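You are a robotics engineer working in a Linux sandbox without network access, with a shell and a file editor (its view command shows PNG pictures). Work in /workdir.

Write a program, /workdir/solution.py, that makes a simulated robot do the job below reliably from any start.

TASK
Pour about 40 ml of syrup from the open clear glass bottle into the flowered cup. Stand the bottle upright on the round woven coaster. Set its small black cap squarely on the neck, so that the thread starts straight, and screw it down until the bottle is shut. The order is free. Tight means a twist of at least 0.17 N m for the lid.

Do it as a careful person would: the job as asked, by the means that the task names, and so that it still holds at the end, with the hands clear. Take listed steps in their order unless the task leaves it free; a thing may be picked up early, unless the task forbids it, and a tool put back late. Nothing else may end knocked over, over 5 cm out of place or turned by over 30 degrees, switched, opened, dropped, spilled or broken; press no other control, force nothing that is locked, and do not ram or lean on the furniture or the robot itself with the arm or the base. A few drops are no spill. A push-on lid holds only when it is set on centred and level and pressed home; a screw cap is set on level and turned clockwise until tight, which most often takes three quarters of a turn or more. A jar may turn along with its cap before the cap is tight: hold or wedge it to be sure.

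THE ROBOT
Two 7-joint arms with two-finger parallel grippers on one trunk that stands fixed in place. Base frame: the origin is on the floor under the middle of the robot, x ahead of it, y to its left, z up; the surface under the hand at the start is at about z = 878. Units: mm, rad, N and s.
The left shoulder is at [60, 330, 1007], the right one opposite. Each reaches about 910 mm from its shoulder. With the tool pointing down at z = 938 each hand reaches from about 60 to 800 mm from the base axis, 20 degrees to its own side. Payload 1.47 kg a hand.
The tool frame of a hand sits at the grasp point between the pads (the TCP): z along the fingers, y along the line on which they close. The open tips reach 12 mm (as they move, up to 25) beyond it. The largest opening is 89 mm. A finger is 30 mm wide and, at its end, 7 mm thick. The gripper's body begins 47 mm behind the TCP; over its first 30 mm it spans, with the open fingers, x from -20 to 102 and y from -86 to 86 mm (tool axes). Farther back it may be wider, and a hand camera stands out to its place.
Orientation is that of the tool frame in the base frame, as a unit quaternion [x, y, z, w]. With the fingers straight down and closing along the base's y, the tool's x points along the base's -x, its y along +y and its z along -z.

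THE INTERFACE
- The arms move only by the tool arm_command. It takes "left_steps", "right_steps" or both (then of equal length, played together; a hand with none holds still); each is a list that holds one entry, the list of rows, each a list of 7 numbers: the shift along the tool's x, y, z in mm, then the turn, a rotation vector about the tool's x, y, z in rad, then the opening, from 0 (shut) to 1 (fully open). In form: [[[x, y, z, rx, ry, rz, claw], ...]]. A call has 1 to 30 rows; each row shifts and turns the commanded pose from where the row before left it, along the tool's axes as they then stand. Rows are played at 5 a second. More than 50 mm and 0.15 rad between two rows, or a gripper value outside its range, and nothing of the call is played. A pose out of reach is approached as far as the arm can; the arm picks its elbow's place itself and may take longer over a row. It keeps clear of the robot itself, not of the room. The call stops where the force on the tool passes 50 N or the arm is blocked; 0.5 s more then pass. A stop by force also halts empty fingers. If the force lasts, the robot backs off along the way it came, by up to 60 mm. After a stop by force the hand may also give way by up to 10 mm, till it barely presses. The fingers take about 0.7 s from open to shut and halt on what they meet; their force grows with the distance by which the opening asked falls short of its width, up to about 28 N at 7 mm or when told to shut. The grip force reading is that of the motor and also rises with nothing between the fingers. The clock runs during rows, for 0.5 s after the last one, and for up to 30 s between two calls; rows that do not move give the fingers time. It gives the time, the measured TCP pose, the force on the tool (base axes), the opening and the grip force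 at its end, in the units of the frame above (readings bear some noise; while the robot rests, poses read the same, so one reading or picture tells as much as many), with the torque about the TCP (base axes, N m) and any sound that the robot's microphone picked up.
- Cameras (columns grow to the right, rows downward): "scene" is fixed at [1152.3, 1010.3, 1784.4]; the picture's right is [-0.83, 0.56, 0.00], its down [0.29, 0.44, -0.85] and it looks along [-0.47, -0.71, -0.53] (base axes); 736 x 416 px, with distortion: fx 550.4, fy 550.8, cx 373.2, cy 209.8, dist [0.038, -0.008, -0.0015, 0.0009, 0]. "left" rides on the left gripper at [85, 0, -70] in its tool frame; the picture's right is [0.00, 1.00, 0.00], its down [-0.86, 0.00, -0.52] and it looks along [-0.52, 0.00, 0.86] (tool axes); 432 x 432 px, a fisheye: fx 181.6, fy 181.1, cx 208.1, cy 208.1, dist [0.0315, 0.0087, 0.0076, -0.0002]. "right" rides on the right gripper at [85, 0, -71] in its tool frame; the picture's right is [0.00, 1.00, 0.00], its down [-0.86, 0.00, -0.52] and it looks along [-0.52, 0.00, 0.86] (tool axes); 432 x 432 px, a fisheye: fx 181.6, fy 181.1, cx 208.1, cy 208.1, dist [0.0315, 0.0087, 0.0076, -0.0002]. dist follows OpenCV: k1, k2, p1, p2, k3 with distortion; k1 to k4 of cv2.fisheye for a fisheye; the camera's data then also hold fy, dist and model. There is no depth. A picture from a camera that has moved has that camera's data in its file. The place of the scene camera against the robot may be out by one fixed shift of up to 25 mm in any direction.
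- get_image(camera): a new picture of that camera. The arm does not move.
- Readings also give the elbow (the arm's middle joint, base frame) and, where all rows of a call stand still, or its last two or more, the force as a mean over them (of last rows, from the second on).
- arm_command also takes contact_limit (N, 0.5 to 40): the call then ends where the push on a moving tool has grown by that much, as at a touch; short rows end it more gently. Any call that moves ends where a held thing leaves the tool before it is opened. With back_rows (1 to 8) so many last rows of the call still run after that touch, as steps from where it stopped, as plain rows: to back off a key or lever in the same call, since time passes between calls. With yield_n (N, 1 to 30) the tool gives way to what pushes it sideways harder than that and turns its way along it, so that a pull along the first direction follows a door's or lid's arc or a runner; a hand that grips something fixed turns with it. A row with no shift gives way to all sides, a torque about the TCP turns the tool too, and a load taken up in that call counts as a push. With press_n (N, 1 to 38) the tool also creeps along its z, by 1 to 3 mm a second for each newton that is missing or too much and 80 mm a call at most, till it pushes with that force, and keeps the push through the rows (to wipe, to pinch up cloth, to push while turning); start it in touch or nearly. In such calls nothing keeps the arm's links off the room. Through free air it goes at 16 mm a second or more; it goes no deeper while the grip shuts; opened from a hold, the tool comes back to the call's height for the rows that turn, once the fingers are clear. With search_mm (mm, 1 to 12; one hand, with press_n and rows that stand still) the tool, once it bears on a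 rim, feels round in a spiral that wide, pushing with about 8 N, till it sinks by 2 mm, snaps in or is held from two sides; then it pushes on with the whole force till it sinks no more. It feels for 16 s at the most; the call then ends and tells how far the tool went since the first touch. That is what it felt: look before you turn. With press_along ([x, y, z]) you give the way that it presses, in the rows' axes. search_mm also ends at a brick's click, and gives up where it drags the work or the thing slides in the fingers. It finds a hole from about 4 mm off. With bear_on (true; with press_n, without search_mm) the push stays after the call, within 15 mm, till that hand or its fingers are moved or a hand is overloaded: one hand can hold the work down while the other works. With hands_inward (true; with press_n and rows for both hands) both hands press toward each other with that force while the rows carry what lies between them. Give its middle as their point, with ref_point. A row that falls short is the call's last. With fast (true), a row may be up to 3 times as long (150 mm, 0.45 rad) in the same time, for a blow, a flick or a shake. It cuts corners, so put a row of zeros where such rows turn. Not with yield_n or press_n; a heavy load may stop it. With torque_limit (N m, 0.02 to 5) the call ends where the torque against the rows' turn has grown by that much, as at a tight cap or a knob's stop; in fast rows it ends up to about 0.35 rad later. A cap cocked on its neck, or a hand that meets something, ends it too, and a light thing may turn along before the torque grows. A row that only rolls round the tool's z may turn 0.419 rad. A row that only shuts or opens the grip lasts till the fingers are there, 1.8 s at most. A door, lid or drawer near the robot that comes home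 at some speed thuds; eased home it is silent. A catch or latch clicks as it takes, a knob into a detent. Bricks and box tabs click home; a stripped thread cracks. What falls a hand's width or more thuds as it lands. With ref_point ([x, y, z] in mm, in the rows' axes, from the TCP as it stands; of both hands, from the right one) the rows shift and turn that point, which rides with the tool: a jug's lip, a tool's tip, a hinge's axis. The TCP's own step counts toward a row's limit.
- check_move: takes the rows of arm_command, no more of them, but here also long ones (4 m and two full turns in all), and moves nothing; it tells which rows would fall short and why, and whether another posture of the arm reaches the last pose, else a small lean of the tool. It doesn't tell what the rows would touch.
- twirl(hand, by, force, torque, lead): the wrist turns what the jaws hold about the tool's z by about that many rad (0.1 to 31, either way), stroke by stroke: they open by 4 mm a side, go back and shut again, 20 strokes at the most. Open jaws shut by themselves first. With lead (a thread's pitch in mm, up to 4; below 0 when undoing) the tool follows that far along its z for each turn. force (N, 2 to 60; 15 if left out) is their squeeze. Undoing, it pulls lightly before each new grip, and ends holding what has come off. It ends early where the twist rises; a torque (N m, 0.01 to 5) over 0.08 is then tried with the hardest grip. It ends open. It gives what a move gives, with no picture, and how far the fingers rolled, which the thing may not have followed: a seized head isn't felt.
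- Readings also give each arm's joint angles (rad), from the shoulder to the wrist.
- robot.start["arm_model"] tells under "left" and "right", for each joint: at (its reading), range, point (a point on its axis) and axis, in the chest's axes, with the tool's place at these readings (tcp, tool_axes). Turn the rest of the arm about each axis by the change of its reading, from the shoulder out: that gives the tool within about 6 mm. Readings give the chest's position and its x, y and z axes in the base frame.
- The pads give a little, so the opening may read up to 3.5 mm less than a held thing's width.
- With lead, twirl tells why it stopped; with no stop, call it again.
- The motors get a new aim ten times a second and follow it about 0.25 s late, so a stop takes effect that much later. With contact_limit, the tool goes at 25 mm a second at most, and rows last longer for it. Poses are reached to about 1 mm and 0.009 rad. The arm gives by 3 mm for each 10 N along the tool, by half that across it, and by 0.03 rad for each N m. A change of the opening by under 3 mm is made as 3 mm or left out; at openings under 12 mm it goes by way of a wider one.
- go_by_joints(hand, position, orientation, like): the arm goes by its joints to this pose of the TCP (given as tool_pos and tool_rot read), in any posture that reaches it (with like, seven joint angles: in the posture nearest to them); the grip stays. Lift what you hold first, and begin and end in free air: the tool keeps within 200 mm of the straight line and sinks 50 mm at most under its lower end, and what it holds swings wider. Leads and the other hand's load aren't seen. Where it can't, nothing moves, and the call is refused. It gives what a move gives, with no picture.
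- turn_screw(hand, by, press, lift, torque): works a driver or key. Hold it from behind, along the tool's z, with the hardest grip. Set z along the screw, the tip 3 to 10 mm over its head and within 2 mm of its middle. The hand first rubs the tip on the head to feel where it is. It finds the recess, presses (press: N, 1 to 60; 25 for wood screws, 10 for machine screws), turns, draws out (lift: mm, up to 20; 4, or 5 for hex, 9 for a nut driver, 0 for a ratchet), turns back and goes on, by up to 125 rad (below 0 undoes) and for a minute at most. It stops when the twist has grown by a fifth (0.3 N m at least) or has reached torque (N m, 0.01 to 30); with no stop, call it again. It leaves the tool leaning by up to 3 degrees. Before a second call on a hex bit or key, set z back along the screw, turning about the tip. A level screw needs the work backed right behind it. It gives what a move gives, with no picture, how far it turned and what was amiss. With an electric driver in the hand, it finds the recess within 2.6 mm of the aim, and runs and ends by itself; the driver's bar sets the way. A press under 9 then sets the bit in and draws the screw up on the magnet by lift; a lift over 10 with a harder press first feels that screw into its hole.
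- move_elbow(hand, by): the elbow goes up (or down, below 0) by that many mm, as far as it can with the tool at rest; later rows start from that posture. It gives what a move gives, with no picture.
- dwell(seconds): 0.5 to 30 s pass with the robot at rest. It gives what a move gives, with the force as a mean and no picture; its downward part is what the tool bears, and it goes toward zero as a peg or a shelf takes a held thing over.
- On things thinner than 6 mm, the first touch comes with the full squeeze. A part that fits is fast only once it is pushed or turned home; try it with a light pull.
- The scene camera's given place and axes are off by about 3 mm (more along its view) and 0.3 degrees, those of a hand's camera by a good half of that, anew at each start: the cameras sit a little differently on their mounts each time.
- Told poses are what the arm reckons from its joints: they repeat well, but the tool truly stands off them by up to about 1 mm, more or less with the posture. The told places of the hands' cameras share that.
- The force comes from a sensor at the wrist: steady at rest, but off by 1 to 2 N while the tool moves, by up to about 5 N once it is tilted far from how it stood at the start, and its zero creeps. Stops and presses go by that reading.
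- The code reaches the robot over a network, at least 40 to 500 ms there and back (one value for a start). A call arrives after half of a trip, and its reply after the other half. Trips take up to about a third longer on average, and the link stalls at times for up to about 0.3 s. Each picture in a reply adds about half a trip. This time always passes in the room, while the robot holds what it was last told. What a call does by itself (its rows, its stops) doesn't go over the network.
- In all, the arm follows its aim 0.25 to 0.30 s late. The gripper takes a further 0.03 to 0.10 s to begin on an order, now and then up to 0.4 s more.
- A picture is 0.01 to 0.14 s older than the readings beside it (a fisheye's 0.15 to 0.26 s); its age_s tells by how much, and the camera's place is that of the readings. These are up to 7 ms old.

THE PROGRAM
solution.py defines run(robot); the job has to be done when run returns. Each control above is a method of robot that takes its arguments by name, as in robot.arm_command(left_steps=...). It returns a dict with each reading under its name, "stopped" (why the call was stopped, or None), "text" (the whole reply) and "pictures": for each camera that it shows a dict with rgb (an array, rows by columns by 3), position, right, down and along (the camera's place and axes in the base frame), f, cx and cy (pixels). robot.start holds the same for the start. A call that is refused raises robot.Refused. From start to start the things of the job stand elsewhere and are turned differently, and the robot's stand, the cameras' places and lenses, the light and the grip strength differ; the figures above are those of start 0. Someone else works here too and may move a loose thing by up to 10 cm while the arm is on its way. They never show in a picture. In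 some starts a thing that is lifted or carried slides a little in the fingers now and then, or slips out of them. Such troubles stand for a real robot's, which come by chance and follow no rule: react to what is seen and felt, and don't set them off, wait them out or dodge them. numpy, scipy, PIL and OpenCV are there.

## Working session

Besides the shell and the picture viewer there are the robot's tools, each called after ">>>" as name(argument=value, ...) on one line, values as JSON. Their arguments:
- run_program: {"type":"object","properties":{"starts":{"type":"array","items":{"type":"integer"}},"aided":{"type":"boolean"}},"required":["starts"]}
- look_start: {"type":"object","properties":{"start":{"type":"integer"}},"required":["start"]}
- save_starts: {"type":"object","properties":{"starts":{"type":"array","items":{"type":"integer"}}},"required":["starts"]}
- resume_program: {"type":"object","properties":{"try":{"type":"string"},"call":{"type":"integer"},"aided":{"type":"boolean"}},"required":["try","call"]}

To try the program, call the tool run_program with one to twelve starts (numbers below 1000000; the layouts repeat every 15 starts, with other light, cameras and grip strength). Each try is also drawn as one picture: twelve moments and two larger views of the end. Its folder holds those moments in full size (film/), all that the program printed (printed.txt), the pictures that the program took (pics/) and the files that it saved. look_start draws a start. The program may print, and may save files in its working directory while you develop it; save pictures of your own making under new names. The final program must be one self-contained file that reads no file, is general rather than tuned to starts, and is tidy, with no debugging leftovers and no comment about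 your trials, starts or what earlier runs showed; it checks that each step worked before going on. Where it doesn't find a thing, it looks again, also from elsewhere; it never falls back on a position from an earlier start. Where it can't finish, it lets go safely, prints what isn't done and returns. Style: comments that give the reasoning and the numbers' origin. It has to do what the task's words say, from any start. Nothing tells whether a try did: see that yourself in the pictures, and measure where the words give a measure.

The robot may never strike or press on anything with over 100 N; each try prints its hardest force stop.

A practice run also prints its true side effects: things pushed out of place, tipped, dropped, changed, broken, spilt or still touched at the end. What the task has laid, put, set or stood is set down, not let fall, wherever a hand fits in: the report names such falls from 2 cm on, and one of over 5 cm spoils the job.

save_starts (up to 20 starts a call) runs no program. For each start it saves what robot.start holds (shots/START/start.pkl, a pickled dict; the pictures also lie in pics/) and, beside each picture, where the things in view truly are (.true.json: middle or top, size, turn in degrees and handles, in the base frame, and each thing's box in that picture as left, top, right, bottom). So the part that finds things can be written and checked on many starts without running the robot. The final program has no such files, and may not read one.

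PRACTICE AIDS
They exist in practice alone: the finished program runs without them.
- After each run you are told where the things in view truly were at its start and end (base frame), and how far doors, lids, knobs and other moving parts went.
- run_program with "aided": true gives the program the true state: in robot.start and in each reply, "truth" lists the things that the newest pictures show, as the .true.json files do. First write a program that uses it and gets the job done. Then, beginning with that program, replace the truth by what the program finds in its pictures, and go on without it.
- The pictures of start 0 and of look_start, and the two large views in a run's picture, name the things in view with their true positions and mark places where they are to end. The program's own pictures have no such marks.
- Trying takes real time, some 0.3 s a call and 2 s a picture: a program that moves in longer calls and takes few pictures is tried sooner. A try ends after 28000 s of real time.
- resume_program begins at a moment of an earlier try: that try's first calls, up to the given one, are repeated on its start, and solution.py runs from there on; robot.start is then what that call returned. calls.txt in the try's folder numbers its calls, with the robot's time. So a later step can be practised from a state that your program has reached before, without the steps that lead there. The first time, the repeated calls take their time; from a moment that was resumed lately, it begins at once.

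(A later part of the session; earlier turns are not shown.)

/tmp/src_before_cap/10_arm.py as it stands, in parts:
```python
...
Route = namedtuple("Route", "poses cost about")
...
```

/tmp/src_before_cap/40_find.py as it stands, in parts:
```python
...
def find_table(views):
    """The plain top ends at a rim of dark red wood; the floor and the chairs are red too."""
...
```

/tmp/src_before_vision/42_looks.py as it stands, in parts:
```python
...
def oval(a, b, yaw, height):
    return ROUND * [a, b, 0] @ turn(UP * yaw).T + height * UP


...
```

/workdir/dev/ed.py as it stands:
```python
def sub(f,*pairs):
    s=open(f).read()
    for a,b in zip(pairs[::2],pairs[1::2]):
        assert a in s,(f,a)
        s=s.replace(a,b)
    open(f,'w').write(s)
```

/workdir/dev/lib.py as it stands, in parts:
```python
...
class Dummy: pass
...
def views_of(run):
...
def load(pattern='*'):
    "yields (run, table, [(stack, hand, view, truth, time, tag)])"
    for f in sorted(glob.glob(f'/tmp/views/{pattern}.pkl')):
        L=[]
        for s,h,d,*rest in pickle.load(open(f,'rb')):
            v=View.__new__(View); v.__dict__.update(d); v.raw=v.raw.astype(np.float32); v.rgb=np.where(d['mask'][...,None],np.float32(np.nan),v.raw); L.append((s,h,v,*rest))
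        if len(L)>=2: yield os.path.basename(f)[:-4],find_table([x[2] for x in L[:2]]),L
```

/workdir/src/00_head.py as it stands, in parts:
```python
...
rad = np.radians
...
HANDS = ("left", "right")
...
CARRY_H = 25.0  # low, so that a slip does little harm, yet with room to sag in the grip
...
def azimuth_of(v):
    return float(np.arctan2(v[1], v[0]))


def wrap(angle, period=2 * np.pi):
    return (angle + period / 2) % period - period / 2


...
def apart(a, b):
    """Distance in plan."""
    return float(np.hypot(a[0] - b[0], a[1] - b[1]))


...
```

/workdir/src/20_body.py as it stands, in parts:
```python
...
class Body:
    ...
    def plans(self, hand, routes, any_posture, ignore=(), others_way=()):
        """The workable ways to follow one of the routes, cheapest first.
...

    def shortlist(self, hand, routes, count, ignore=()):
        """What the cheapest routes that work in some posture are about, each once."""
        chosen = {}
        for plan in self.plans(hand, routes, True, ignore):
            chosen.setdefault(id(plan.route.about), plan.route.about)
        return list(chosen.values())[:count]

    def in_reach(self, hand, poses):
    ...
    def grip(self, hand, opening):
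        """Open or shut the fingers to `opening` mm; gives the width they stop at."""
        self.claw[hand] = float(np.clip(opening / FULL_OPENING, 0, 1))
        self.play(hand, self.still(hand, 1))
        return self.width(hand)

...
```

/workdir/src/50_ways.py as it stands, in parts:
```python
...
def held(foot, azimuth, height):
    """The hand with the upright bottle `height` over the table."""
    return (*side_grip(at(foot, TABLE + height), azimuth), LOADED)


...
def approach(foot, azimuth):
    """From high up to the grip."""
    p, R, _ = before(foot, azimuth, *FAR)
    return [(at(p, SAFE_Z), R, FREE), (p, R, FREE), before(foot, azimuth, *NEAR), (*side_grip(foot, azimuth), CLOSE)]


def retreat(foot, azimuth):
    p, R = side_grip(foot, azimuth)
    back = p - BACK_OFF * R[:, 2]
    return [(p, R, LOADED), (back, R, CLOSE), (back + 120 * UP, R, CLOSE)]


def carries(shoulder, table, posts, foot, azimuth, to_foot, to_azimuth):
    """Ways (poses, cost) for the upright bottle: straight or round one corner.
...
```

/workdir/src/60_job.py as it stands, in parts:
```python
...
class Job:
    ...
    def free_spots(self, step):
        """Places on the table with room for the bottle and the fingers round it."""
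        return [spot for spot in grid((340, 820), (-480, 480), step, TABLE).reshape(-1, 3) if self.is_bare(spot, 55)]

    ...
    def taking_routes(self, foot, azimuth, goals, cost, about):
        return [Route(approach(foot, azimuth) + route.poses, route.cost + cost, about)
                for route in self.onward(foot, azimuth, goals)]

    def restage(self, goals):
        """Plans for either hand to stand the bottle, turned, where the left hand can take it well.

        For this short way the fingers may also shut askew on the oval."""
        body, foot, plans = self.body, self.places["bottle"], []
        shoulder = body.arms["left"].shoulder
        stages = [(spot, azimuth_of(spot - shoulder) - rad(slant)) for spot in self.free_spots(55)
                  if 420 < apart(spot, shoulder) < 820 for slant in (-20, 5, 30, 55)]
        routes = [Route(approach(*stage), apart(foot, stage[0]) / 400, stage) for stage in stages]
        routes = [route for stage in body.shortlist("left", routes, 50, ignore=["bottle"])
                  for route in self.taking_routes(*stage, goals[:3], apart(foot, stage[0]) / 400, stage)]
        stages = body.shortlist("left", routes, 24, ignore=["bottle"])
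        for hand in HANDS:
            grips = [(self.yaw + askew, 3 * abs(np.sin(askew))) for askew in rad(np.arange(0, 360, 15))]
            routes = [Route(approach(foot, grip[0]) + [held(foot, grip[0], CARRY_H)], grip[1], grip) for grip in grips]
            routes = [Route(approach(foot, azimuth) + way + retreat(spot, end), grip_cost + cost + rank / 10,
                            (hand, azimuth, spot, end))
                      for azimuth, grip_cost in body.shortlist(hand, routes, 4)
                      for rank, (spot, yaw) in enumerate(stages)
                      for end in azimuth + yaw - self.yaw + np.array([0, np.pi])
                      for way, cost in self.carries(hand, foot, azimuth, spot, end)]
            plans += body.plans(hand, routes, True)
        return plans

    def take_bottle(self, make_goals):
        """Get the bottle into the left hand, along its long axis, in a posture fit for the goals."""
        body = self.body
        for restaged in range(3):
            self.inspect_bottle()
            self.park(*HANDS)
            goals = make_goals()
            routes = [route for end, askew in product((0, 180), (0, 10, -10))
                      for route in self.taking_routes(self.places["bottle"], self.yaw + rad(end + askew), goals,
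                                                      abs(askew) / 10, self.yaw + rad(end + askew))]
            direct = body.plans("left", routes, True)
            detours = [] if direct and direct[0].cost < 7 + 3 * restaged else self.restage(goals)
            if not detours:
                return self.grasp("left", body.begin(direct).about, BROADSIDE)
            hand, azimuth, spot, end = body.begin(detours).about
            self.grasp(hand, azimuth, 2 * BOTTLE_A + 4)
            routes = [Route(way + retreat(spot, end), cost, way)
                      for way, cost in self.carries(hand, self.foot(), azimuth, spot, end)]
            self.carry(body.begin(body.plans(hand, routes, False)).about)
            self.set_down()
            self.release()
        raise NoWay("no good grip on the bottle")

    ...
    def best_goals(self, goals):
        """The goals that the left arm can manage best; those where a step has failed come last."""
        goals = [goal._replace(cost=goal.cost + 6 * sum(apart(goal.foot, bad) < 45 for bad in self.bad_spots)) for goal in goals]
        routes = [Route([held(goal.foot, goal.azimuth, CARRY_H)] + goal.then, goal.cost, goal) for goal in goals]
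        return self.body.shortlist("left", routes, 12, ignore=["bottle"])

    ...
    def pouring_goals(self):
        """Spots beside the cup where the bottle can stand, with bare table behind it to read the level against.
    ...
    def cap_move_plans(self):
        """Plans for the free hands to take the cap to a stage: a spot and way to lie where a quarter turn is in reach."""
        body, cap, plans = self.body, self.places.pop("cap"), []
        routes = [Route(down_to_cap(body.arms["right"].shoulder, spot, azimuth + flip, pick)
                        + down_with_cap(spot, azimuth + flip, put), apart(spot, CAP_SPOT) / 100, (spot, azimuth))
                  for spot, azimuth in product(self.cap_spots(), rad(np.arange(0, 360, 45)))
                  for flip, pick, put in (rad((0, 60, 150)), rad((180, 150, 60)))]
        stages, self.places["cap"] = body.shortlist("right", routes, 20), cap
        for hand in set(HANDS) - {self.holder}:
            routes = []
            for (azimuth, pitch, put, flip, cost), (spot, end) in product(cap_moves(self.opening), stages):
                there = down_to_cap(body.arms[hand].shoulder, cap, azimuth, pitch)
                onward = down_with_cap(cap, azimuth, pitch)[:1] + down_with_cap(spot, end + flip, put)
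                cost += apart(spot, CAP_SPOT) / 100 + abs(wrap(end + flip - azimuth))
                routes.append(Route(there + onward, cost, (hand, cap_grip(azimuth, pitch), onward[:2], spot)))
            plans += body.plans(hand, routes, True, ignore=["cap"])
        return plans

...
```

```bash
cd /workdir; cat dev/fake.py dev/f2.sh dev/f3.sh dev/build.sh dev/logger.py; ls dev runs
```

```text
exec(open('/workdir/dev/lib.py').read())
CAPS={2:(630,-200),5:(530,-100),11:(630,-300),14:(580,-150)}
class Refused(Exception): pass
class Fake:
    Refused=Refused
    def __init__(s,i,seed=0):
        st,V,T=shot(i); s.table=find_table(V); s.start=st; b=body_of(st); s.arms=b.arms
        s.q={h:b.joints(h) for h in HANDS}; s.w={h:89. for h in HANDS}; s.t=0; s.pics=0; s.calls=0
        s.P={n:at(t['centre'],TABLE) for n,t in T.items()}; s.yaw=rad(T['bottle']['yaw'])
        if 'cap' not in s.P: s.P['cap']=at(CAPS[i%15],TABLE)
        rng=np.random.default_rng(seed*100+i); s.moved=None
        if 0<seed<100:
            for _ in range(200):
                n=rng.choice(list(s.P)); p=s.P[n]+heading(rng.uniform(0,7))*rng.uniform(50,100)
                if s.table.margin(p)>45 and all(apart(p,s.P[m])>100 for m in s.P if m!=n) and min(apart(p,a.shoulder) for a in s.arms.values())<{'cap':640}.get(n,875):
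                    s.P[n]=p; s.moved=n; break
            s.yaw+=rng.uniform(-1.5,1.5)
        s.hold=None; s.grasps=0; s.caph=None; s.opening=-UP; s.drop=seed>=100; s.rng=rng; s.capn=0; s.on=False
    def pose(s,h):
        p,R,_,_=s.arms[h].forward(s.q[h][None]); return p[0],R[0]
    def reply(s,**k):
        s.calls+=1; d=dict(stopped=None,text='',time=s.t)
        for h in HANDS:
            p,R=s.pose(h); d[h+'_tool_pos']=p; d[h+'_tool_rot']=Rotation.from_matrix(R).as_quat(); d[h+'_joint angles']=s.q[h]; d[h+'_grip_width']=s.w[h]
        d.update(k); return d
    def follow(s,h,rows):
        p,R=s.pose(h); q=s.q[h][None]; ok=True
        for r in rows:
            p1=p+R@r[:3]; R1=R@turn(r[3:6])
            for pp,RR in in_steps((p,R),[(p1,R1)],30,0.12):
                q,re=s.arms[h].solve(pp,RR,q,10,0.02); ok&=bool(re[0])
            p,R=p1,R1
        return q[0],ok
    def check_move(s,**k):
        h='left' if 'left_steps' in k else 'right'
        return dict(text='ok' if s.follow(h,k[h+'_steps'][0])[1] else 'would fall short')
    def arm_command(s,contact_limit=None,press_n=None,**k):
        h='left' if 'left_steps' in k else 'right'; rows=k[h+'_steps'][0]; s.t+=len(rows)*.2+.5; stop=None
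        p,R=s.pose(h)
        if contact_limit and contact_limit<9:
            z=TABLE+GRIP_H if s.hold and s.hold[0]==h else (TABLE-cap_grip(0,np.arccos(-R[2,0]))[1][2]-3.5 if p[2]<1000 else TABLE+183+26-16*(contact_limit>5))
            rows=[[*(R.T@(UP*(z-p[2]))),0,0,0,rows[0][6]]]; stop='touch'
        if press_n: rows=[[*(R.T@(UP*-26)),0,0,0,rows[0][6]]]
        s.q[h],ok=s.follow(h,rows); p,R=s.pose(h); claw=rows[-1][6]*89
        if s.hold and s.hold[0]==h:
            s.P['bottle']=at(p+R@HELD_FOOT,TABLE); s.yaw=azimuth_of(R[:,1])+s.hold[1]
            if claw>0: s.hold=None; s.w[h]=claw
        elif s.caph and s.caph[0]==h:
            if s.drop and p[2]>1000:
                s.drop=False; s.caph=None; s.w[h]=0.; stop='left the tool'; rng=s.rng
                while True:
                    c=at(p*.5+s.P['cap']*.5,TABLE)+heading(rng.uniform(0,7))*rng.uniform(0,250)
                    if s.table.margin(c)>20 and all(apart(c,s.P[m])>62 for m in s.P if m!='cap'): break
                s.P['cap']=c; s.opening=[-UP,UP,heading(rng.uniform(0,7)),heading(rng.uniform(0,7)),heading(rng.uniform(0,7))][rng.integers(5)]; s.moved=(c[:2].round().tolist(),s.opening.round(1).tolist(),int(apart(c,s.P['bottle'])))
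            elif claw>0:
                s.opening=R@s.caph[1]; s.P['cap']=at(p+16*R[:,2],TABLE); s.caph=None; s.w[h]=claw
        elif claw==0 and s.w[h]>36:
            if apart(p+R@HELD_FOOT,s.P['bottle'])<10 and p[2]<1000:
                s.hold=(h,s.yaw-azimuth_of(R[:,1])); s.w[h]=2*np.hypot(37.5*np.cos(s.hold[1]),26*np.sin(s.hold[1])); s.grasps+=1; s.ws=getattr(s,'ws',[])+[(h[0],int(s.w[h]))]
            else: s.w[h]=35.3 if abs(s.opening@R[:,1])<.7 else 21.5; s.cappitch=getattr(s,'cappitch','')+' %s%.0f'%(h[0],np.degrees(np.arccos(-R[2,0]))); s.caph=(h,R.T@s.opening)
        elif claw>0: s.w[h]=claw
        return s.reply(stopped=stop)
    def go_by_joints(s,hand,position,orientation,like):
        q,ok=s.arms[hand].solve(np.array(position),Rotation.from_quat(orientation).as_matrix(),np.array([like]),20,0.02)
        if not ok[0]: raise Refused()
        s.q[hand]=q[0]; s.t+=6; return s.reply()
    def dwell(s,seconds): s.t+=seconds; return s.reply()
    def twirl(s,**k): s.t+=35; return s.reply(stopped='torque',**{'fingers rolled':4.5})
def picture(b,hand,whole=False):
    v=Dummy(); p,R=v.tool_pose=b.pose(hand); v.lens=p+R@LENS; v.shows=lambda p:True; v.steepness=lambda p:View.steepness(v,p); F.pics+=1; F.t+=1; return v
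Body.picture=picture
find_table_real=find_table
import traceback
_init=Setback.__init__
def _i(self,msg):
    st=[f.name for f in traceback.extract_stack() if f.filename.startswith('src/')][2:]
    _init(self,'>'.join(st[:4])+':'+msg[:25]); TR.append('>'.join(x[:9] for x in st[:5]))
Setback.__init__=_i; TR=[]
def run_one(i,seed):
    global F,find_table,search,fit_bottle,read_level,read_sag,locate_neck,locate_held_cap,cap_opening,print
    find_table=find_table_real; F=Fake(i,seed); find_table=lambda v:F.table
    search=lambda v,t,n,k,e=None:(np.array([*F.P[n],F.yaw,30.]),.2)
    fit_bottle=lambda v,p:np.array([*F.P['bottle'],F.yaw,30.]); locate_held_cap=lambda v,r:r; cap_opening=lambda v,g:F.opening
    lv=iter([110]*3+[90]*3+[70]*90); read_level=lambda *a:next(lv)
    read_sag=lambda v:0.; locate_neck=lambda v,p:F.P['bottle'].copy()
    msgs=[]; import builtins; print=lambda *a:msgs.append(' '.join(map(str,a))); t=time.time()
    try: run(F)
    except Setback as e: msgs.append('GIVEUP '+str(e))
    print=builtins.print
    print(i,seed,F.moved,'cpu %.0f sim %.0f pics %d'%(time.time()-t,F.t,F.pics),len(getattr(F,'ws',[])),getattr(F,'cappitch',0),list(dict.fromkeys(TR)),msgs[-1],flush=True); TR.clear()
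if __name__=='__main__':
    for seed in eval(sys.argv[2]):
        for i in eval(sys.argv[1]): run_one(i,seed)
#!/bin/bash
cd /workdir; export OMP_NUM_THREADS=1 OPENBLAS_NUM_THREADS=1
timeout 560 python3 dev/fake.py "$1" "$3" > /tmp/a.txt 2>&1 &
timeout 560 python3 dev/fake.py "$2" "$3" > /tmp/b.txt 2>&1; wait; cat /tmp/a.txt /tmp/b.txt | sed 's/Setback: //g' | cut -c1-260
#!/bin/bash
# f3.sh STARTS SEEDS_A SEEDS_B : long fake runs in the background
cd /workdir; export OMP_NUM_THREADS=1 OPENBLAS_NUM_THREADS=1
python3 dev/fake.py "$1" "$2" > /tmp/a.txt 2>&1 &
python3 dev/fake.py "$1" "$3" > /tmp/b.txt 2>&1; wait; cat /tmp/a.txt /tmp/b.txt | sed 's/Setback: //g' | cut -c1-250
#!/bin/bash
# usage: build.sh [extra files]   -> solution.py
cd /workdir; cat src/*.py "$@" > solution.py; python3 -m py_compile solution.py

import pickle, traceback, sys, os
np.set_printoptions(precision=2, suppress=True, linewidth=200)
NAMES={'syrup bottle':'bottle','floral cup':'cup','woven coaster':'coaster','lid':'cap'}
class Logged:
    def __init__(s, robot): s._r=robot; s.start=robot.start; s.Refused=robot.Refused; s.log=[]; s.truth={}; s.job=None; s.last=None; s._note(robot.start)
    def _note(s,r):
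        for t in r.get('truth',[]):
            if t['name'] in NAMES and t['centre'][0]<990: s.truth[NAMES[t['name']]]={**t,'centre':list(np.array(t['centre'])-19.5*heading(rad(t['yaw'])))} if t['name']=='floral cup' else t
    def __getattr__(s,name):
        def f(**kw):
            st='>'.join(x.name for x in traceback.extract_stack() if x.name not in ('f','call','attempt','run','<module>','<lambda>') and 'solution' in x.filename)
            r=getattr(s._r,name)(**kw); b=s.job and s.job.body
            s.log.append((name,(st,b and b.carrier,b and {k:v.copy() for k,v in b.places.items()}),kw,dict(r))); s._note(r)
            if (r.get('stopped') and 'contact_limit' not in kw) or name=='twirl' or 'search_mm' in kw or 'short' in r['text'][:300]:
                print(' ',len(s.log),r.get('time'),st,name,r.get('stopped'),{k:v for k,v in r.items() if not k.startswith(('left','right','chest','stopped')) and k not in('text','truth','pictures','stopped','time')}, r['text'][:200] if name=='check_move' else '')
            return r
        return f
    def save(s): pickle.dump((dict(s.start),s.log),open('log.pkl','wb'))
_job_init=Job.__init__
def _ji(self,robot): _job_init(self,robot); robot.job=self
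Job.__init__=_ji
_run=run
def run(robot):
    global ROBOT
    ROBOT=robot=Logged(robot)
    try: _run(robot)
    except Exception: traceback.print_exc(file=sys.stdout)
    finally:
        robot.save(); print('calls',len(robot.log),'time',robot.job.body.now['time'])
dev:
aid1.py
base.py
build.sh
c1.py
c2.py
c3.py
c4.py
chk.py
d1.py
data.py
e1.py
e2.py
e3.py
e4.py
e5.py
e6.py
ed.py
f2.sh
f3.sh
fake.py
flow.py
geo.py
lib.py
logger.py
mk.sh
resume.py
sheet.py
slides.py
t1.py
t2.py
t3.py
t4.py
t5.py
t6.py
t7.py
t8.py
tr.py
v1.py
v2.py
v3.py
v4.py
v5.py
v6.py
v7.py
v8.py
x1.py
x2.py
x3.py

runs:
002_start13
003_start6
004_start6
005_start6
006_start6
007_start6
008_start0
008_start1
008_start2
009_start6
010_start1
010_start13
011_start13
012_start1
013_start1
014_start1
015_start1
016_start1
017_start16
017_start19
018_start16
018_start19
019_start16
020_start15
020_start17
020_start18
020_start20
021_start21
021_start22
021_start23
021_start24
021_start25
021_start26
021_start27
021_start28
021_start29
021_start33
022_start25
023_start25
024_start26
025_start30
025_start36
025_start37
025_start38
026_start37
027_start37
028_start37
029_start37
030_start31
030_start32
030_start34
030_start35
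030_start39
030_start40
030_start41
030_start42
030_start43
030_start44
030_start48
030_start53
```

```bash
cd /workdir; cat dev/lib.py dev/data.py dev/chk.py dev/v8.py dev/ed.py; ls runs/030*; cat runs/030_start42/printed.txt | head -30
```

```text
import pickle,sys,time,glob,json,os
os.chdir('/workdir')
for f in sorted(glob.glob('src/*.py')): exec(compile(open(f).read(),f,'exec'))
np.set_printoptions(precision=2, suppress=True, linewidth=200)
NAMES={'syrup bottle':'bottle','floral cup':'cup','woven coaster':'coaster','lid':'cap'}
class Dummy: pass
def body_of(s):
    r=Dummy(); r.start=s; return Body(r)
def view_of(b,pic,h): return View(pic,b.pose(h),b.width(h),b.balls(OTHER[h]))
def axis_of(t): return {**t,'centre':list(np.array(t['centre'])-19.5*heading(rad(t['yaw'])))} if t['name']=='floral cup' else t
def truth_of(l): return {NAMES[t['name']]:axis_of(t) for t in l if t['name'] in NAMES and t['centre'][0]<990}
def shot(i):
    s=pickle.load(open(f'shots/{i}/start.pkl','rb')); b=body_of(s); T={}
    for f in glob.glob(f'shots/{i}/pics/*.true.json'):
        t=json.load(open(f)); T.update(truth_of(t if isinstance(t,list) else t['things']))
    return s,[view_of(b,s['pictures'][h],h) for h in HANDS],T
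def show(ims,cols,name='s'):
    ims=[np.nan_to_num(np.asarray(i,np.float32),nan=0).clip(0,255).astype(np.uint8) for i in ims]
    ims=[np.dstack([i]*3) if i.ndim==2 else i for i in ims]
    H=max(i.shape[0] for i in ims)+2; W=max(i.shape[1] for i in ims)+2
    o=np.full(((len(ims)+cols-1)//cols*H,cols*W,3),60,np.uint8)
    for k,i in enumerate(ims): o[k//cols*H:k//cols*H+i.shape[0],k%cols*W:k%cols*W+i.shape[1]]=i
    cv2.imwrite(f'pics/{name}.png',o[:,:,::-1])
def label(im,text):
    im=np.ascontiguousarray(np.nan_to_num(im).clip(0,255).astype(np.uint8))
    if im.ndim==2: im=np.dstack([im]*3)
    cv2.putText(im,str(text),(2,11),0,0.4,(0,255,0),1); return im
def views_of(run):
    "[(tag, hand, view, truth, readings)] of a logged run"
    s,log=pickle.load(open(f'{run}/log.pkl','rb')); b=body_of(s); out=[]; T=truth_of(s.get('truth',[]))
    for n,tag,kw,r in log:
        if 'left_tool_pos' in r: b.now=r
        if n=='get_image' and kw['camera']!='scene':
            T={**T,**truth_of(r.get('truth',[]))}; b.carrier=tag[1] if isinstance(tag,tuple) else None
            out.append((tag,kw['camera'],view_of(b,r['pictures'][kw['camera']],kw['camera']),T,b.now))
    return out
def pix(view,P):
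    P=np.asarray(P,float); local=(P-view.lens)@view.axes.T; off=np.linalg.norm(local[...,:2],axis=-1)+1e-9
    return view.middle+view.focal*local[...,:2]*(view.image_radius(np.arctan2(off,local[...,2]))/off)[...,None]
def crop(view,target,half,n=200,masked=False):
    "upright pinhole crop round a 3-D point, `half` mm each way"
    d=target-view.lens; d=d/np.linalg.norm(d); r=np.cross(d,UP); r/=np.linalg.norm(r); u=np.cross(r,d)
    a=np.linspace(-half,half,n); P=target+a[None,:,None]*r-a[:,None,None]*u
    def to(Q):
        q=np.asarray(Q,float)-view.lens; q=q*((target-view.lens)@d/(q@d))[...,None]+view.lens-target
        return np.stack([(q@r+half),(half-q@u)],-1)/(2*half)*(n-1)
    return view.sample(P,masked),to
def dots(im,to,Q,col=(0,255,0)):
    for x,y in to(np.reshape(Q,(-1,3))):
        if 0<=x<im.shape[1]-1 and 0<=y<im.shape[0]-1: im[int(round(y)),int(round(x))]=col
    return im
def stack(tag): return tag[0] if isinstance(tag,tuple) else tag
COLS=[(255,80,80),(80,255,80),(100,140,255),(255,255,80),(255,80,255),(80,255,255),(255,255,255),(255,160,60)]
def plot(curves,w=520,h=340,title=''):
    im=np.zeros((h,w,3),np.uint8); X=np.concatenate([np.asarray(c[0],float) for c in curves]); Y=np.concatenate([np.asarray(c[1],float) for c in curves])
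    x0,x1,y0,y1=np.nanmin(X),np.nanmax(X),np.nanmin(Y),np.nanmax(Y)
    for k in range(9):
        x=30+k*(w-40)//8; cv2.line(im,(x,0),(x,h-14),(50,50,50)); cv2.putText(im,f'{x0+(x1-x0)*k/8:.3g}',(x-12,h-2),0,0.35,(200,200,200))
    for k in range(5):
        y=h-20-k*(h-30)//4; cv2.line(im,(30,y),(w,y),(50,50,50)); cv2.putText(im,f'{y0+(y1-y0)*k/4:.3g}',(0,y),0,0.35,(200,200,200))
    for k,(x,y,*m) in enumerate(curves):
        p=np.column_stack([30+(np.asarray(x)-x0)/(x1-x0)*(w-40),h-20-(np.asarray(y)-y0)/(y1-y0+1e-9)*(h-30)]); p=p[np.isfinite(p).all(1)].astype(np.int32)
        if m:
            for q in p: cv2.circle(im,tuple(map(int,q)),2,COLS[k%8],-1)
        else: cv2.polylines(im,[p],False,COLS[k%8])
    cv2.putText(im,title,(40,12),0,0.45,(255,255,255)); return im
def load(pattern='*'):
    "yields (run, table, [(stack, hand, view, truth, time, tag)])"
    for f in sorted(glob.glob(f'/tmp/views/{pattern}.pkl')):
        L=[]
        for s,h,d,*rest in pickle.load(open(f,'rb')):
            v=View.__new__(View); v.__dict__.update(d); v.raw=v.raw.astype(np.float32); v.rgb=np.where(d['mask'][...,None],np.float32(np.nan),v.raw); L.append((s,h,v,*rest))
        if len(L)>=2: yield os.path.basename(f)[:-4],find_table([x[2] for x in L[:2]]),L
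"data.py: caches the views of all logged runs as /tmp/views/RUN.pkl"
exec(open('/workdir/dev/lib.py').read())
os.makedirs('/tmp/views',exist_ok=True)
for run in sorted(glob.glob('runs/0*')):
    n=os.path.basename(run); out=f'/tmp/views/{n}.pkl'
    if n<'008' or n[:3] in('011','012','013','014','015','016') or os.path.exists(out) or not os.path.exists(run+'/log.pkl'): continue
    try: V=views_of(run)
    except Exception as e: print(n,e); continue
    L=[]
    for tag,h,v,T,now in V:
        d=dict(v.__dict__); d['mask']=np.isnan(d.pop('rgb')[...,0]); d['raw']=d['raw'].astype(np.uint8); L.append((stack(tag).replace('>_call','').replace('>picture',''),h,d,T,now['time'],tag))
    pickle.dump(L,open(out,'wb')); print(n,len(L))
"chk.py RUNS...: errors of the noted places after each picture, and a sheet of the level readings"
exec(open('/workdir/dev/lib.py').read())
ims=[]
for run in sys.argv[1:]:
    s,log=pickle.load(open(f'{run}/log.pkl','rb')); b=body_of(s); T=truth_of(s.get('truth',[])); print(run); G=[]
    for i,(n,tag,kw,r) in enumerate(log):
        if 'left_tool_pos' in r: b.now=r
        if n!='get_image': continue
        T={**T,**truth_of(r.get('truth',[]))}; h=kw['camera']
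        after=log[min(i+1,len(log)-1)][1][2]; was=tag[2]; st=tag[0].replace('>picture','').replace('>_call','')
        ch={k:(v[:2]-T[k]['centre'][:2]).round(1).tolist() for k,v in after.items() if k in T and (k not in was or apart(v,was[k])>1e-6)}
        if 'gauge' in st:
            b.carrier=None; v=view_of(b,r['pictures'][h],h); foot=after['bottle']
            yaw=rad(T['bottle']['yaw']) if 'bottle' in T else b.azimuth(h); lv=read_level(v,foot,b.azimuth(h)); ch['ml']=round(lv,1); G.append((v,foot,b.azimuth(h),lv))
            if len(G)==3:
                v,foot,yaw,lv=G[1]; im,to=crop(v,foot+30*UP,60,200); im=label(im*1.2,f'{run[-4:]} '+' '.join('%.0f'%g[3] for g in G))
                arc=near_arc(v,foot,yaw)[::4]; dots(im,to,foot+SYRUP_FLOOR*UP+arc); dots(im,to,foot+(SYRUP_FLOOR+lv/ML_PER_MM)*UP-arc,(0,255,255)); ims.append(im); G=[]
        if os.environ.get('V'): print('  ',i+1,b.now['time'],st[-48:],h[0],ch)
show(ims,6)
exec(open('/workdir/dev/lib.py').read())
ims=[]
for name,table,L in load(sys.argv[1]):
    for s,h,v,T,t,tag in L:
        if s=='stand_on_coaster>observe':
            n='coaster' if tag[1] else 'bottle'; P=at(T[n]['centre'],tag[2][n][2])
            g,sp=search([v],table,n,tag[2],guesses_at(tag[2][n],[(0,0)] if n=='coaster' else product((rad(T[n]['yaw']),rad(T[n]['yaw'])+np.pi),(20,35))))
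            print(name,n,(g[:2]-P[:2]).round(1),round(sp,2),round(v.steepness(P),2))
            im,to=crop(v,P+(20 if n=='bottle' else 5)*UP,80,150,True); ims.append(label(im,f'{name[-2:]} {n[:3]} {sp:.2f} {apart(g,P):.0f}'))
show(ims,8)
def sub(f,*pairs):
    s=open(f).read()
    for a,b in zip(pairs[::2],pairs[1::2]):
        assert a in s,(f,a)
        s=s.replace(a,b)
    open(f,'w').write(s)
runs/030_start31:
calls.txt
film
film.png
log.pkl
pics
printed.txt
solution.py

runs/030_start32:
calls.txt
film
film.png
log.pkl
pics
printed.txt
solution.py

runs/030_start34:
calls.txt
film
film.png
log.pkl
pics
printed.txt
solution.py

runs/030_start35:
calls.txt
film
film.png
log.pkl
pics
printed.txt
solution.py

runs/030_start39:
calls.txt
film
film.png
log.pkl
pics
printed.txt
solution.py

runs/030_start40:
calls.txt
film
film.png
log.pkl
pics
printed.txt
solution.py

runs/030_start41:
calls.txt
film
film.png
log.pkl
pics
printed.txt
solution.py

runs/030_start42:
calls.txt
film
film.png
log.pkl
pics
printed.txt
solution.py

runs/030_start43:
calls.txt
film
film.png
log.pkl
pics
printed.txt
solution.py

runs/030_start44:
calls.txt
film
film.png
log.pkl
pics
printed.txt
solution.py

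runs/030_start48:
calls.txt
film
film.png
log.pkl
pics
printed.txt
solution.py

runs/030_start53:
calls.txt
film
film.png
log.pkl
pics
printed.txt
solution.py
Setback: no clear way for the arm.
Setback: no clear way for the arm.
Setback: no clear way for the arm.
Setback: no clear way for the arm.
Setback: no clear way for the arm.
Setback: no clear way for the arm.
Setback: no clear way for the arm.
Setback: no clear way for the arm.
Not done: pour the syrup, screw the cap on, stand the bottle on the coaster.
calls 130 time 334.0
```

```bash
cd /workdir; cat > dev/g1.py <<'EOF'
exec(open('/workdir/dev/lib.py').read())
s,log=pickle.load(open('runs/030_start42/log.pkl','rb'))
r=Dummy(); r.start=s; J=Job(r); b=J.body
k=max(i for i,l in enumerate(log) if 'left_tool_pos' in l[3]); b.now=log[k][3]
b.places.update(log[k][1][2]); print(b.places)
V=views_of('runs/030_start42'); J.table=find_table([v[2] for v in V[:2]]); print(J.table, J.table.tray)
J.yaw=rad(80)
t=time.time(); goals=J.pouring_goals(); print(time.time()-t)
for g in goals: print(g.foot,np.degrees(g.azimuth).round(),g.side,g.cost)
foot=b.places['bottle']
for hand in HANDS:
    grips = [(J.yaw + askew, 3 * abs(np.sin(askew))) for askew in rad(np.arange(0, 360, 15))]
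    routes = [Route(approach(foot, grip[0]) + [held(foot, grip[0], CARRY_H)], grip[1], grip) for grip in grips]
    print(hand,[(round(np.degrees(wrap(p.route.about[0]))),round(p.cost,1)) for p in b.plans(hand,routes,True)])
shoulder=b.arms['left'].shoulder
stages = [(spot, azimuth_of(spot - shoulder) - rad(slant)) for spot in J.free_spots(55) if 420 < apart(spot, shoulder) < 820 for slant in (-20, 5, 30, 55)]
routes = [Route(approach(*stage), apart(foot, stage[0]) / 400, stage) for stage in stages]
S=b.shortlist("left", routes, 50, ignore=["bottle"]); print(len(stages),len(S))
print([(s[0][:2].tolist(),round(np.degrees(s[1]))) for s in S])
routes = [route for stage in S for route in J.taking_routes(*stage, goals[:3], apart(foot, stage[0]) / 400, stage)]
S=b.shortlist("left", routes, 24, ignore=["bottle"]); print([(s[0][:2].tolist(),round(np.degrees(s[1]))) for s in S])
EOF
python3 dev/g1.py
```

```text
{'tray': array([1176.,    0.,  880.]), 'cup': array([654.25,  26.5 , 880.  ]), 'bottle': array([777. , -63.5, 880. ]), 'cap': array([ 577. , -151.5,  880. ]), 'coaster': array([ 412.5 , -129.75,  880.  ])}
Table(near=np.float64(376.0), right=np.float64(-316.0), left=np.float64(316.0)) [1176.    0.  880.]
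0.8887133598327637
[784.15 101.5  880.  ] -60.0 -1 0.0
[795.2  77.8 880. ] -70.0 -1 0.0
[602.95 167.45 880.  ] 20.0 -1 0.0
[579.25 156.4  880.  ] 30.0 -1 0.0
[628.2  174.22 880.  ] 10.0 -1 0.0
[557.83 141.41 880.  ] 40.0 -1 0.0
[654.25 176.5  880.  ] 0.0 -1 0.0
[539.34 122.92 880.  ] 50.0 -1 0.0
[506.53   0.45 880.  ] -80.0 1 1.5
[729.25 156.4  880.  ] -30.0 -1 0.0
[504.25  26.5  880.  ] -90.0 1 1.5
[680.3  174.22 880.  ] -10.0 -1 0.0
left [(5, np.float64(5.9)), (5, np.float64(5.9))]
right [(65, np.float64(1.5)), (65, np.float64(1.6)), (50, np.float64(2.4)), (50, np.float64(2.5)), (50, np.float64(2.6)), (50, np.float64(2.8)), (35, np.float64(3.1)), (35, np.float64(3.7)), (20, np.float64(5.5)), (20, np.float64(5.8)), (5, np.float64(5.8)), (5, np.float64(6.0)), (5, np.float64(7.0)), (20, np.float64(7.8))]
124 50
[([780.0, 125.0], -46), ([725.0, 180.0], -68), ([670.0, 180.0], -69), ([560.0, 125.0], -77), ([615.0, 180.0], -70), ([505.0, 70.0], -85), ([780.0, 180.0], -42), ([505.0, -40.0], -95), ([725.0, 235.0], -63), ([670.0, 235.0], -64), ([560.0, 180.0], -72), ([505.0, 125.0], -80), ([450.0, 15.0], -94), ([725.0, 180.0], -43), ([615.0, 235.0], -65), ([450.0, 70.0], -89), ([505.0, -205.0], -105), ([505.0, -205.0], -80), ([505.0, -260.0], -83), ([780.0, 235.0], -38), ([505.0, 180.0], -74), ([560.0, 235.0], -66), ([505.0, 70.0], -60), ([450.0, 125.0], -83), ([560.0, 125.0], -52), ([670.0, 180.0], -44), ([450.0, 15.0], -69), ([450.0, 70.0], -64), ([615.0, 180.0], -45), ([505.0, -40.0], -70), ([615.0, 235.0], -40), ([505.0, 125.0], -55), ([560.0, 180.0], -47), ([725.0, 235.0], -38), ([505.0, 235.0], -67), ([505.0, 180.0], -49), ([450.0, -260.0], -87), ([670.0, 235.0], -39), ([560.0, 235.0], -41), ([505.0, 15.0], -65), ([450.0, 125.0], -58), ([615.0, -260.0], -27), ([505.0, 235.0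], -42), ([670.0, 180.0], -19), ([780.0, 180.0], 8), ([560.0, -260.0], -30), ([615.0, 180.0], -20), ([450.0, -260.0], -112), ([505.0, 15.0], -90), ([780.0, 235.0], 12)]
[([780.0, 125.0], -46), ([780.0, 180.0], -42), ([725.0, 180.0], -43), ([670.0, 180.0], -69), ([780.0, 235.0], -38), ([725.0, 180.0], -68), ([615.0, 180.0], -70), ([670.0, 235.0], -64), ([615.0, 235.0], -65), ([560.0, 180.0], -72), ([725.0, 235.0], -63), ([725.0, 235.0], -38), ([560.0, 125.0], -77), ([505.0, 180.0], -49), ([560.0, 235.0], -41), ([505.0, 70.0], -60), ([560.0, 235.0], -66), ([505.0, 125.0], -80), ([450.0, 70.0], -64), ([670.0, 180.0], -44), ([505.0, 180.0], -74), ([670.0, 235.0], -39), ([505.0, 235.0], -42), ([505.0, 70.0], -85)]
```

View /workdir/runs/030_start42/film.png

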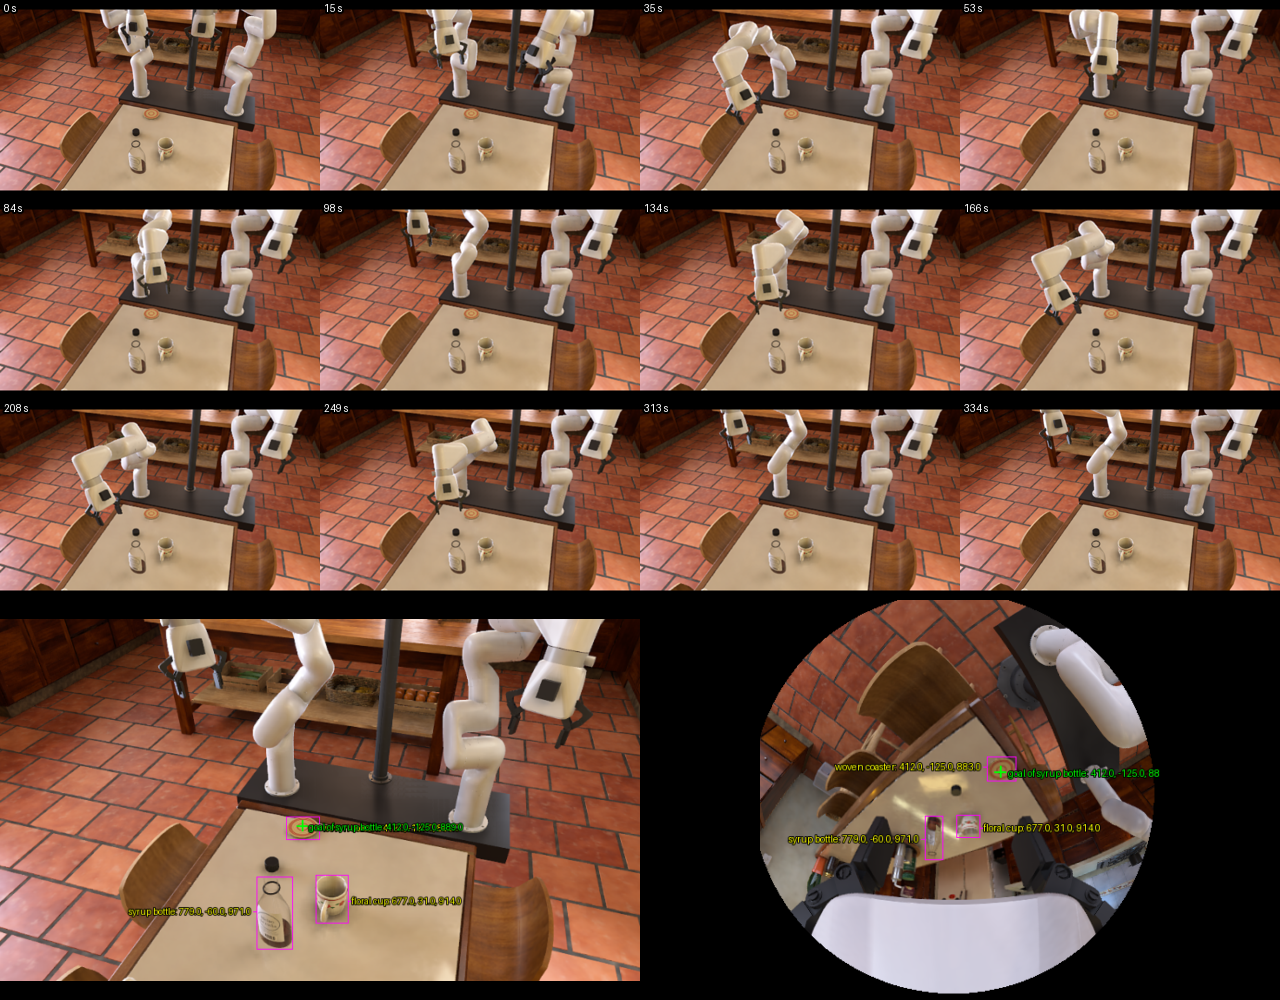

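```bash
cd /workdir; cat >> dev/g1.py <<'EOF'
t=time.time()
routes = [Route(approach(*stage), apart(foot, stage[0]) / 400, stage) for stage in stages]
S=b.shortlist("left", routes, 500, ignore=["bottle"]); print(len(stages),len(S),time.time()-t)
routes = [route for stage in S for route in J.taking_routes(*stage, sorted(goals,key=lambda g:apart(g.foot,stage[0])+100*abs(wrap(g.azimuth-stage[1])))[:3], apart(foot, stage[0]) / 400, stage)]
print(len(routes),time.time()-t)
S=b.shortlist("left", routes, 500, ignore=["bottle"]); print(len(S),time.time()-t,[(s[0][:2].tolist(),round(np.degrees(s[1]))) for s in S])
hand='right'
routes = [Route(approach(foot, azimuth) + way + retreat(spot, end), cost, (hand, round(np.degrees(azimuth)), spot, round(np.degrees(end)),round(np.degrees(yaw)),way[1][0]))
                      for azimuth in rad((65,50,35))
                      for rank, (spot, yaw) in enumerate(S)
                      for end in azimuth + yaw - J.yaw + np.array([0, np.pi])
                      for way, cost in J.carries(hand, foot, azimuth, spot, end)]
print(len(routes),time.time()-t)
P=b.plans(hand,routes,True); print(len(P),time.time()-t)
for p in P[:10]: print(p.cost,p.route.about)
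EOF
python3 dev/g1.py | tail -18
```

```text
124 50
[([780.0, 125.0], -46), ([725.0, 180.0], -68), ([670.0, 180.0], -69), ([560.0, 125.0], -77), ([615.0, 180.0], -70), ([505.0, 70.0], -85), ([780.0, 180.0], -42), ([505.0, -40.0], -95), ([725.0, 235.0], -63), ([670.0, 235.0], -64), ([560.0, 180.0], -72), ([505.0, 125.0], -80), ([450.0, 15.0], -94), ([725.0, 180.0], -43), ([615.0, 235.0], -65), ([450.0, 70.0], -89), ([505.0, -205.0], -105), ([505.0, -205.0], -80), ([505.0, -260.0], -83), ([780.0, 235.0], -38), ([505.0, 180.0], -74), ([560.0, 235.0], -66), ([505.0, 70.0], -60), ([450.0, 125.0], -83), ([560.0, 125.0], -52), ([670.0, 180.0], -44), ([450.0, 15.0], -69), ([450.0, 70.0], -64), ([615.0, 180.0], -45), ([505.0, -40.0], -70), ([615.0, 235.0], -40), ([505.0, 125.0], -55), ([560.0, 180.0], -47), ([725.0, 235.0], -38), ([505.0, 235.0], -67), ([505.0, 180.0], -49), ([450.0, -260.0], -87), ([670.0, 235.0], -39), ([560.0, 235.0], -41), ([505.0, 15.0], -65), ([450.0, 125.0], -58), ([615.0, -260.0], -27), ([505.0, 235.0], -42), ([670.0, 180.0], -19), ([780.0, 180.0], 8), ([560.0, -260.0], -30), ([615.0, 180.0], -20), ([450.0, -260.0], -112), ([505.0, 15.0], -90), ([780.0, 235.0], 12)]
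[([780.0, 125.0], -46), ([780.0, 180.0], -42), ([725.0, 180.0], -43), ([670.0, 180.0], -69), ([780.0, 235.0], -38), ([725.0, 180.0], -68), ([615.0, 180.0], -70), ([670.0, 235.0], -64), ([615.0, 235.0], -65), ([560.0, 180.0], -72), ([725.0, 235.0], -63), ([725.0, 235.0], -38), ([560.0, 125.0], -77), ([505.0, 180.0], -49), ([560.0, 235.0], -41), ([505.0, 70.0], -60), ([560.0, 235.0], -66), ([505.0, 125.0], -80), ([450.0, 70.0], -64), ([670.0, 180.0], -44), ([505.0, 180.0], -74), ([670.0, 235.0], -39), ([505.0, 235.0], -42), ([505.0, 70.0], -85)]
124 99 1.1524326801300049
374 2.824888229370117
95 5.755956172943115 [([780.0, 125.0], -46), ([780.0, 180.0], -42), ([780.0, 235.0], -38), ([725.0, 180.0], -68), ([615.0, 180.0], 5), ([560.0, 125.0], -2), ([505.0, 15.0], -65), ([505.0, 15.0], -90), ([670.0, 235.0], -39), ([560.0, 180.0], 3), ([505.0, -40.0], -95), ([670.0, 180.0], 6), ([725.0, 235.0], 12), ([615.0, 235.0], 10), ([670.0, 180.0], -44), ([560.0, 235.0], 9), ([725.0, 180.0], 7), ([670.0, 235.0], 11), ([725.0, 180.0], -43), ([505.0, 125.0], -5), ([505.0, 180.0], 1), ([505.0, 180.0], -49), ([505.0, 235.0], 8), ([780.0, 180.0], 8), ([725.0, 235.0], -63), ([780.0, 235.0], 12), ([615.0, 180.0], -20), ([505.0, 235.0], -42), ([505.0, 70.0], -10), ([505.0, -205.0], -80), ([505.0, -205.0], -105), ([450.0, 125.0], -8), ([560.0, 125.0], -27), ([780.0, 180.0], -17), ([505.0, 70.0], -85), ([505.0, 180.0], -24), ([780.0, 125.0], -21), ([450.0, 15.0], -94), ([450.0, -260.0], -112), ([560.0, 125.0], -77), ([505.0, 125.0], -80), ([450.0, 70.0], -89), ([560.0, 180.0], -72), ([505.0, -40.0], -70), ([450.0, 125.0], -83), ([505.0, 180.0], -74), ([505.0, 125.0], -55), ([780.0, 235.0], -13), ([505.0, 70.0], -60), ([560.0, 235.0], -16), ([505.0, -260.0], -83), ([725.0, 235.0], -38), ([560.0,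 125.0], -52), ([780.0, 235.0], -63), ([505.0, 125.0], -30), ([450.0, 15.0], -69), ([450.0, 70.0], -64), ([450.0, 125.0], -33), ([505.0, 235.0], -67), ([450.0, -260.0], -87), ([670.0, 180.0], -19), ([505.0, 15.0], -40), ([450.0, 70.0], -39), ([450.0, 70.0], -14), ([505.0, 15.0], -15), ([505.0, 70.0], -35), ([505.0, 235.0], -17), ([450.0, 15.0], -19), ([670.0, -205.0], -71), ([505.0, -40.0], -45), ([505.0, -40.0], -20), ([615.0, 180.0], -45), ([670.0, 235.0], -14), ([450.0, 15.0], -44), ([615.0, 235.0], -40), ([560.0, 180.0], -22), ([450.0, 125.0], -58), ([560.0, -260.0], -80), ([670.0, 180.0], -69), ([560.0, 180.0], -47), ([615.0, 180.0], -70), ([615.0, 235.0], -15), ([560.0, 235.0], -41), ([615.0, 235.0], -65), ([560.0, 235.0], -66), ([670.0, 235.0], -64), ([725.0, 235.0], -13), ([725.0, 180.0], -18), ([505.0, -205.0], -55), ([505.0, -260.0], -58), ([450.0, -260.0], -62), ([505.0, -205.0], -30), ([505.0, -260.0], -33), ([560.0, -260.0], -55), ([670.0, -150.0], -43)]
1036 20.023663997650146
369 22.200772285461426
1.1155579314864799 ('right', 65, array([ 560., -260.,  880.]), 85, -80, array([ 674.27, -201.74,  980.  ]))
1.117341620153247 ('right', 50, array([ 670., -205.,  880.]), 79, -71, array([ 720.95, -139.68,  980.  ]))
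1.1936722651745506 ('right', 65, array([ 505., -260.,  880.]), 82, -83, array([ 643.84, -231.6 ,  980.  ]))
1.1936722651745506 ('right', 65, array([ 505., -260.,  880.]), 107, -58, array([ 645.1 , -231.93,  980.  ]))
1.2102015528960846 ('right', 65, array([ 560., -260.,  880.]), 85, -80, array([ 674.27, -201.74,  980.  ]))
1.2124248292523991 ('right', 65, array([ 505., -205.,  880.]), 85, -80, array([ 583.45, -261.43,  980.  ]))
1.2124248292523991 ('right', 65, array([ 505., -205.,  880.]), 110, -55, array([ 584.69, -261.85,  980.  ]))
1.2332753433779127 ('right', 65, array([ 505., -205.,  880.]), 60, -105, array([ 582.33, -260.75,  980.  ]))
1.250922250011381 ('right', 65, array([ 560., -260.,  880.]), 85, -80, array([ 794.52, -141.81,  980.  ]))
1.2574396531516825 ('right', 35, array([ 670., -150.,  880.]), 92, -43, array([ 720.83, -112.12,  980.  ]))
```

```bash
cd /workdir; cp -r src /tmp/src_030; cat > /tmp/e.py <<'EOF'
exec(open('/workdir/dev/ed.py').read())
sub('src/20_body.py',
'''    def shortlist(self, hand, routes, count, ignore=()):
        """What the cheapest routes that work in some posture are about, each once."""
        chosen = {}
        for plan in self.plans(hand, routes, True, ignore):
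            chosen.setdefault(id(plan.route.about), plan.route.about)
        return list(chosen.values())[:count]
''','''    def ranking(self, hand, routes, ignore=()):
        """What the routes that work in some posture are about, each once with its cost, cheapest first."""
        chosen = {}
        for plan in self.plans(hand, routes, True, ignore):
            chosen.setdefault(id(plan.route.about), (plan.route.about, plan.cost))
        return list(chosen.values())
''')
s=open('src/60_job.py').read()
a=s.index('    def restage(self, goals):'); b=s.index('    def take_bottle(')
s=s[:a]+'''    def stages(self, goals):
        """The ranking of the spots and yaws from where the left hand could take the bottle to a goal."""
        shoulder, routes = self.body.arms["left"].shoulder, []
        for spot, slant in product(self.free_spots(55), rad((-20, 5, 30, 55))):
            stage = spot, azimuth_of(spot - shoulder) - slant
            if 420 < apart(spot, shoulder) < 820:
                nearest = sorted(goals, key=lambda goal: apart(goal.foot, spot) / 100 + goal.cost
                                 + abs(wrap(goal.azimuth - stage[1])))[:3]
                routes += self.taking_routes(*stage, nearest, apart(self.places["bottle"], spot) / 150, stage)
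        return self.body.ranking("left", routes, ignore=["bottle"])

    def restage(self, goals):
        """Plans for either hand to stand the bottle, turned, where the left hand can take it well.

        For this short way the fingers may also shut askew on the oval."""
        body, foot, stages, plans = self.body, self.places["bottle"], self.stages(goals), []
        routes = [Route(approach(foot, azimuth) + [held(foot, azimuth, CARRY_H)], 3 * abs(np.sin(azimuth - self.yaw)), azimuth)
                  for azimuth in self.yaw + rad(np.arange(0, 360, 15))]
        grips = {hand: body.ranking(hand, routes)[:4] for hand in HANDS}
        for first in range(0, len(stages), 20):
            for hand in HANDS:
                routes = [Route(approach(foot, azimuth) + way + retreat(spot, end),
                                cost + stage_cost + 3 * abs(np.sin(azimuth - self.yaw)), (hand, azimuth, spot, end))
                          for (azimuth, _), ((spot, yaw), stage_cost) in product(grips[hand], stages[first:first + 20])
                          for end in azimuth + yaw - self.yaw + np.array([0, np.pi])
                          for way, cost in self.carries(hand, foot, azimuth, spot, end)]
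                plans += body.plans(hand, routes, True)
            if any(plan.cost < stages[first][1] + 6 for plan in plans):  # the rest can hardly do better
                break
        return plans

'''+s[b:]
open('src/60_job.py','w').write(s)
sub('src/60_job.py','return self.body.shortlist("left", routes, 12, ignore=["bottle"])','return [goal for goal, _ in self.body.ranking("left", routes, ignore=["bottle"])[:12]]',
'stages, self.places["cap"] = body.shortlist("right", routes, 20), cap','stages, self.places["cap"] = body.ranking("right", routes)[:20], cap',
'for (azimuth, pitch, put, flip, cost), (spot, end) in product','for (azimuth, pitch, put, flip, cost), ((spot, end), _) in product')
EOF
python3 /tmp/e.py; dev/f2.sh '[12,0,1,2,3,4,5,6]' '[7,8,9,10,11,13,14]' '[0]'
```

```text
12 0 None cpu 34 sim 320 pics 38 6  r90 [] Done.
0 0 None cpu 11 sim 276 pics 32 5  r90 [] Done.
1 0 None cpu 13 sim 256 pics 32 5  r90 [] Done.
2 0 None cpu 24 sim 298 pics 37 6  r90 [] Done.
3 0 None cpu 26 sim 322 pics 37 6  r90 [] Done.
4 0 None cpu 34 sim 329 pics 38 6  r90 [] Done.
5 0 None cpu 30 sim 299 pics 37 6  r75 [] Done.
6 0 None cpu 12 sim 256 pics 32 5  r90 [] Done.
7 0 None cpu 27 sim 302 pics 37 6  r90 [] Done.
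8 0 None cpu 38 sim 344 pics 40 6  r90 [] Done.
9 0 None cpu 24 sim 317 pics 37 6  r90 [] Done.
10 0 None cpu 52 sim 364 pics 46 8  r90 ['cap>fetch_cap>bring_bot>begin'] Done.
11 0 None cpu 10 sim 277 pics 32 5  r90 [] Done.
13 0 None cpu 13 sim 260 pics 33 5  r90 [] Done.
14 0 None cpu 28 sim 334 pics 37 6  r90 [] Done.
```

```bash
cd /workdir; grep -n "ranking\|shortlist" src/*.py; pgrep -fa fake.py; dev/f2.sh 'range(15)' 'range(15)' '[]' ; (dev/f3.sh 'range(15)' '[1,2,3]' '[4,5,6]' > /tmp/fuzz1.txt 2>&1 &) ; sleep 1; echo started
```

```text
src/20_body.py:98:    def ranking(self, hand, routes, ignore=()):
src/60_job.py:214:        """The ranking of the spots and yaws from where the left hand could take the bottle to a goal."""
src/60_job.py:222:        return self.body.ranking("left", routes, ignore=["bottle"])
src/60_job.py:231:        grips = {hand: body.ranking(hand, routes)[:4] for hand in HANDS}
src/60_job.py:288:        return [goal for goal, _ in self.body.ranking("left", routes, ignore=["bottle"])[:12]]
src/60_job.py:442:        stages, self.places["cap"] = body.ranking("right", routes)[:20], cap
started
```

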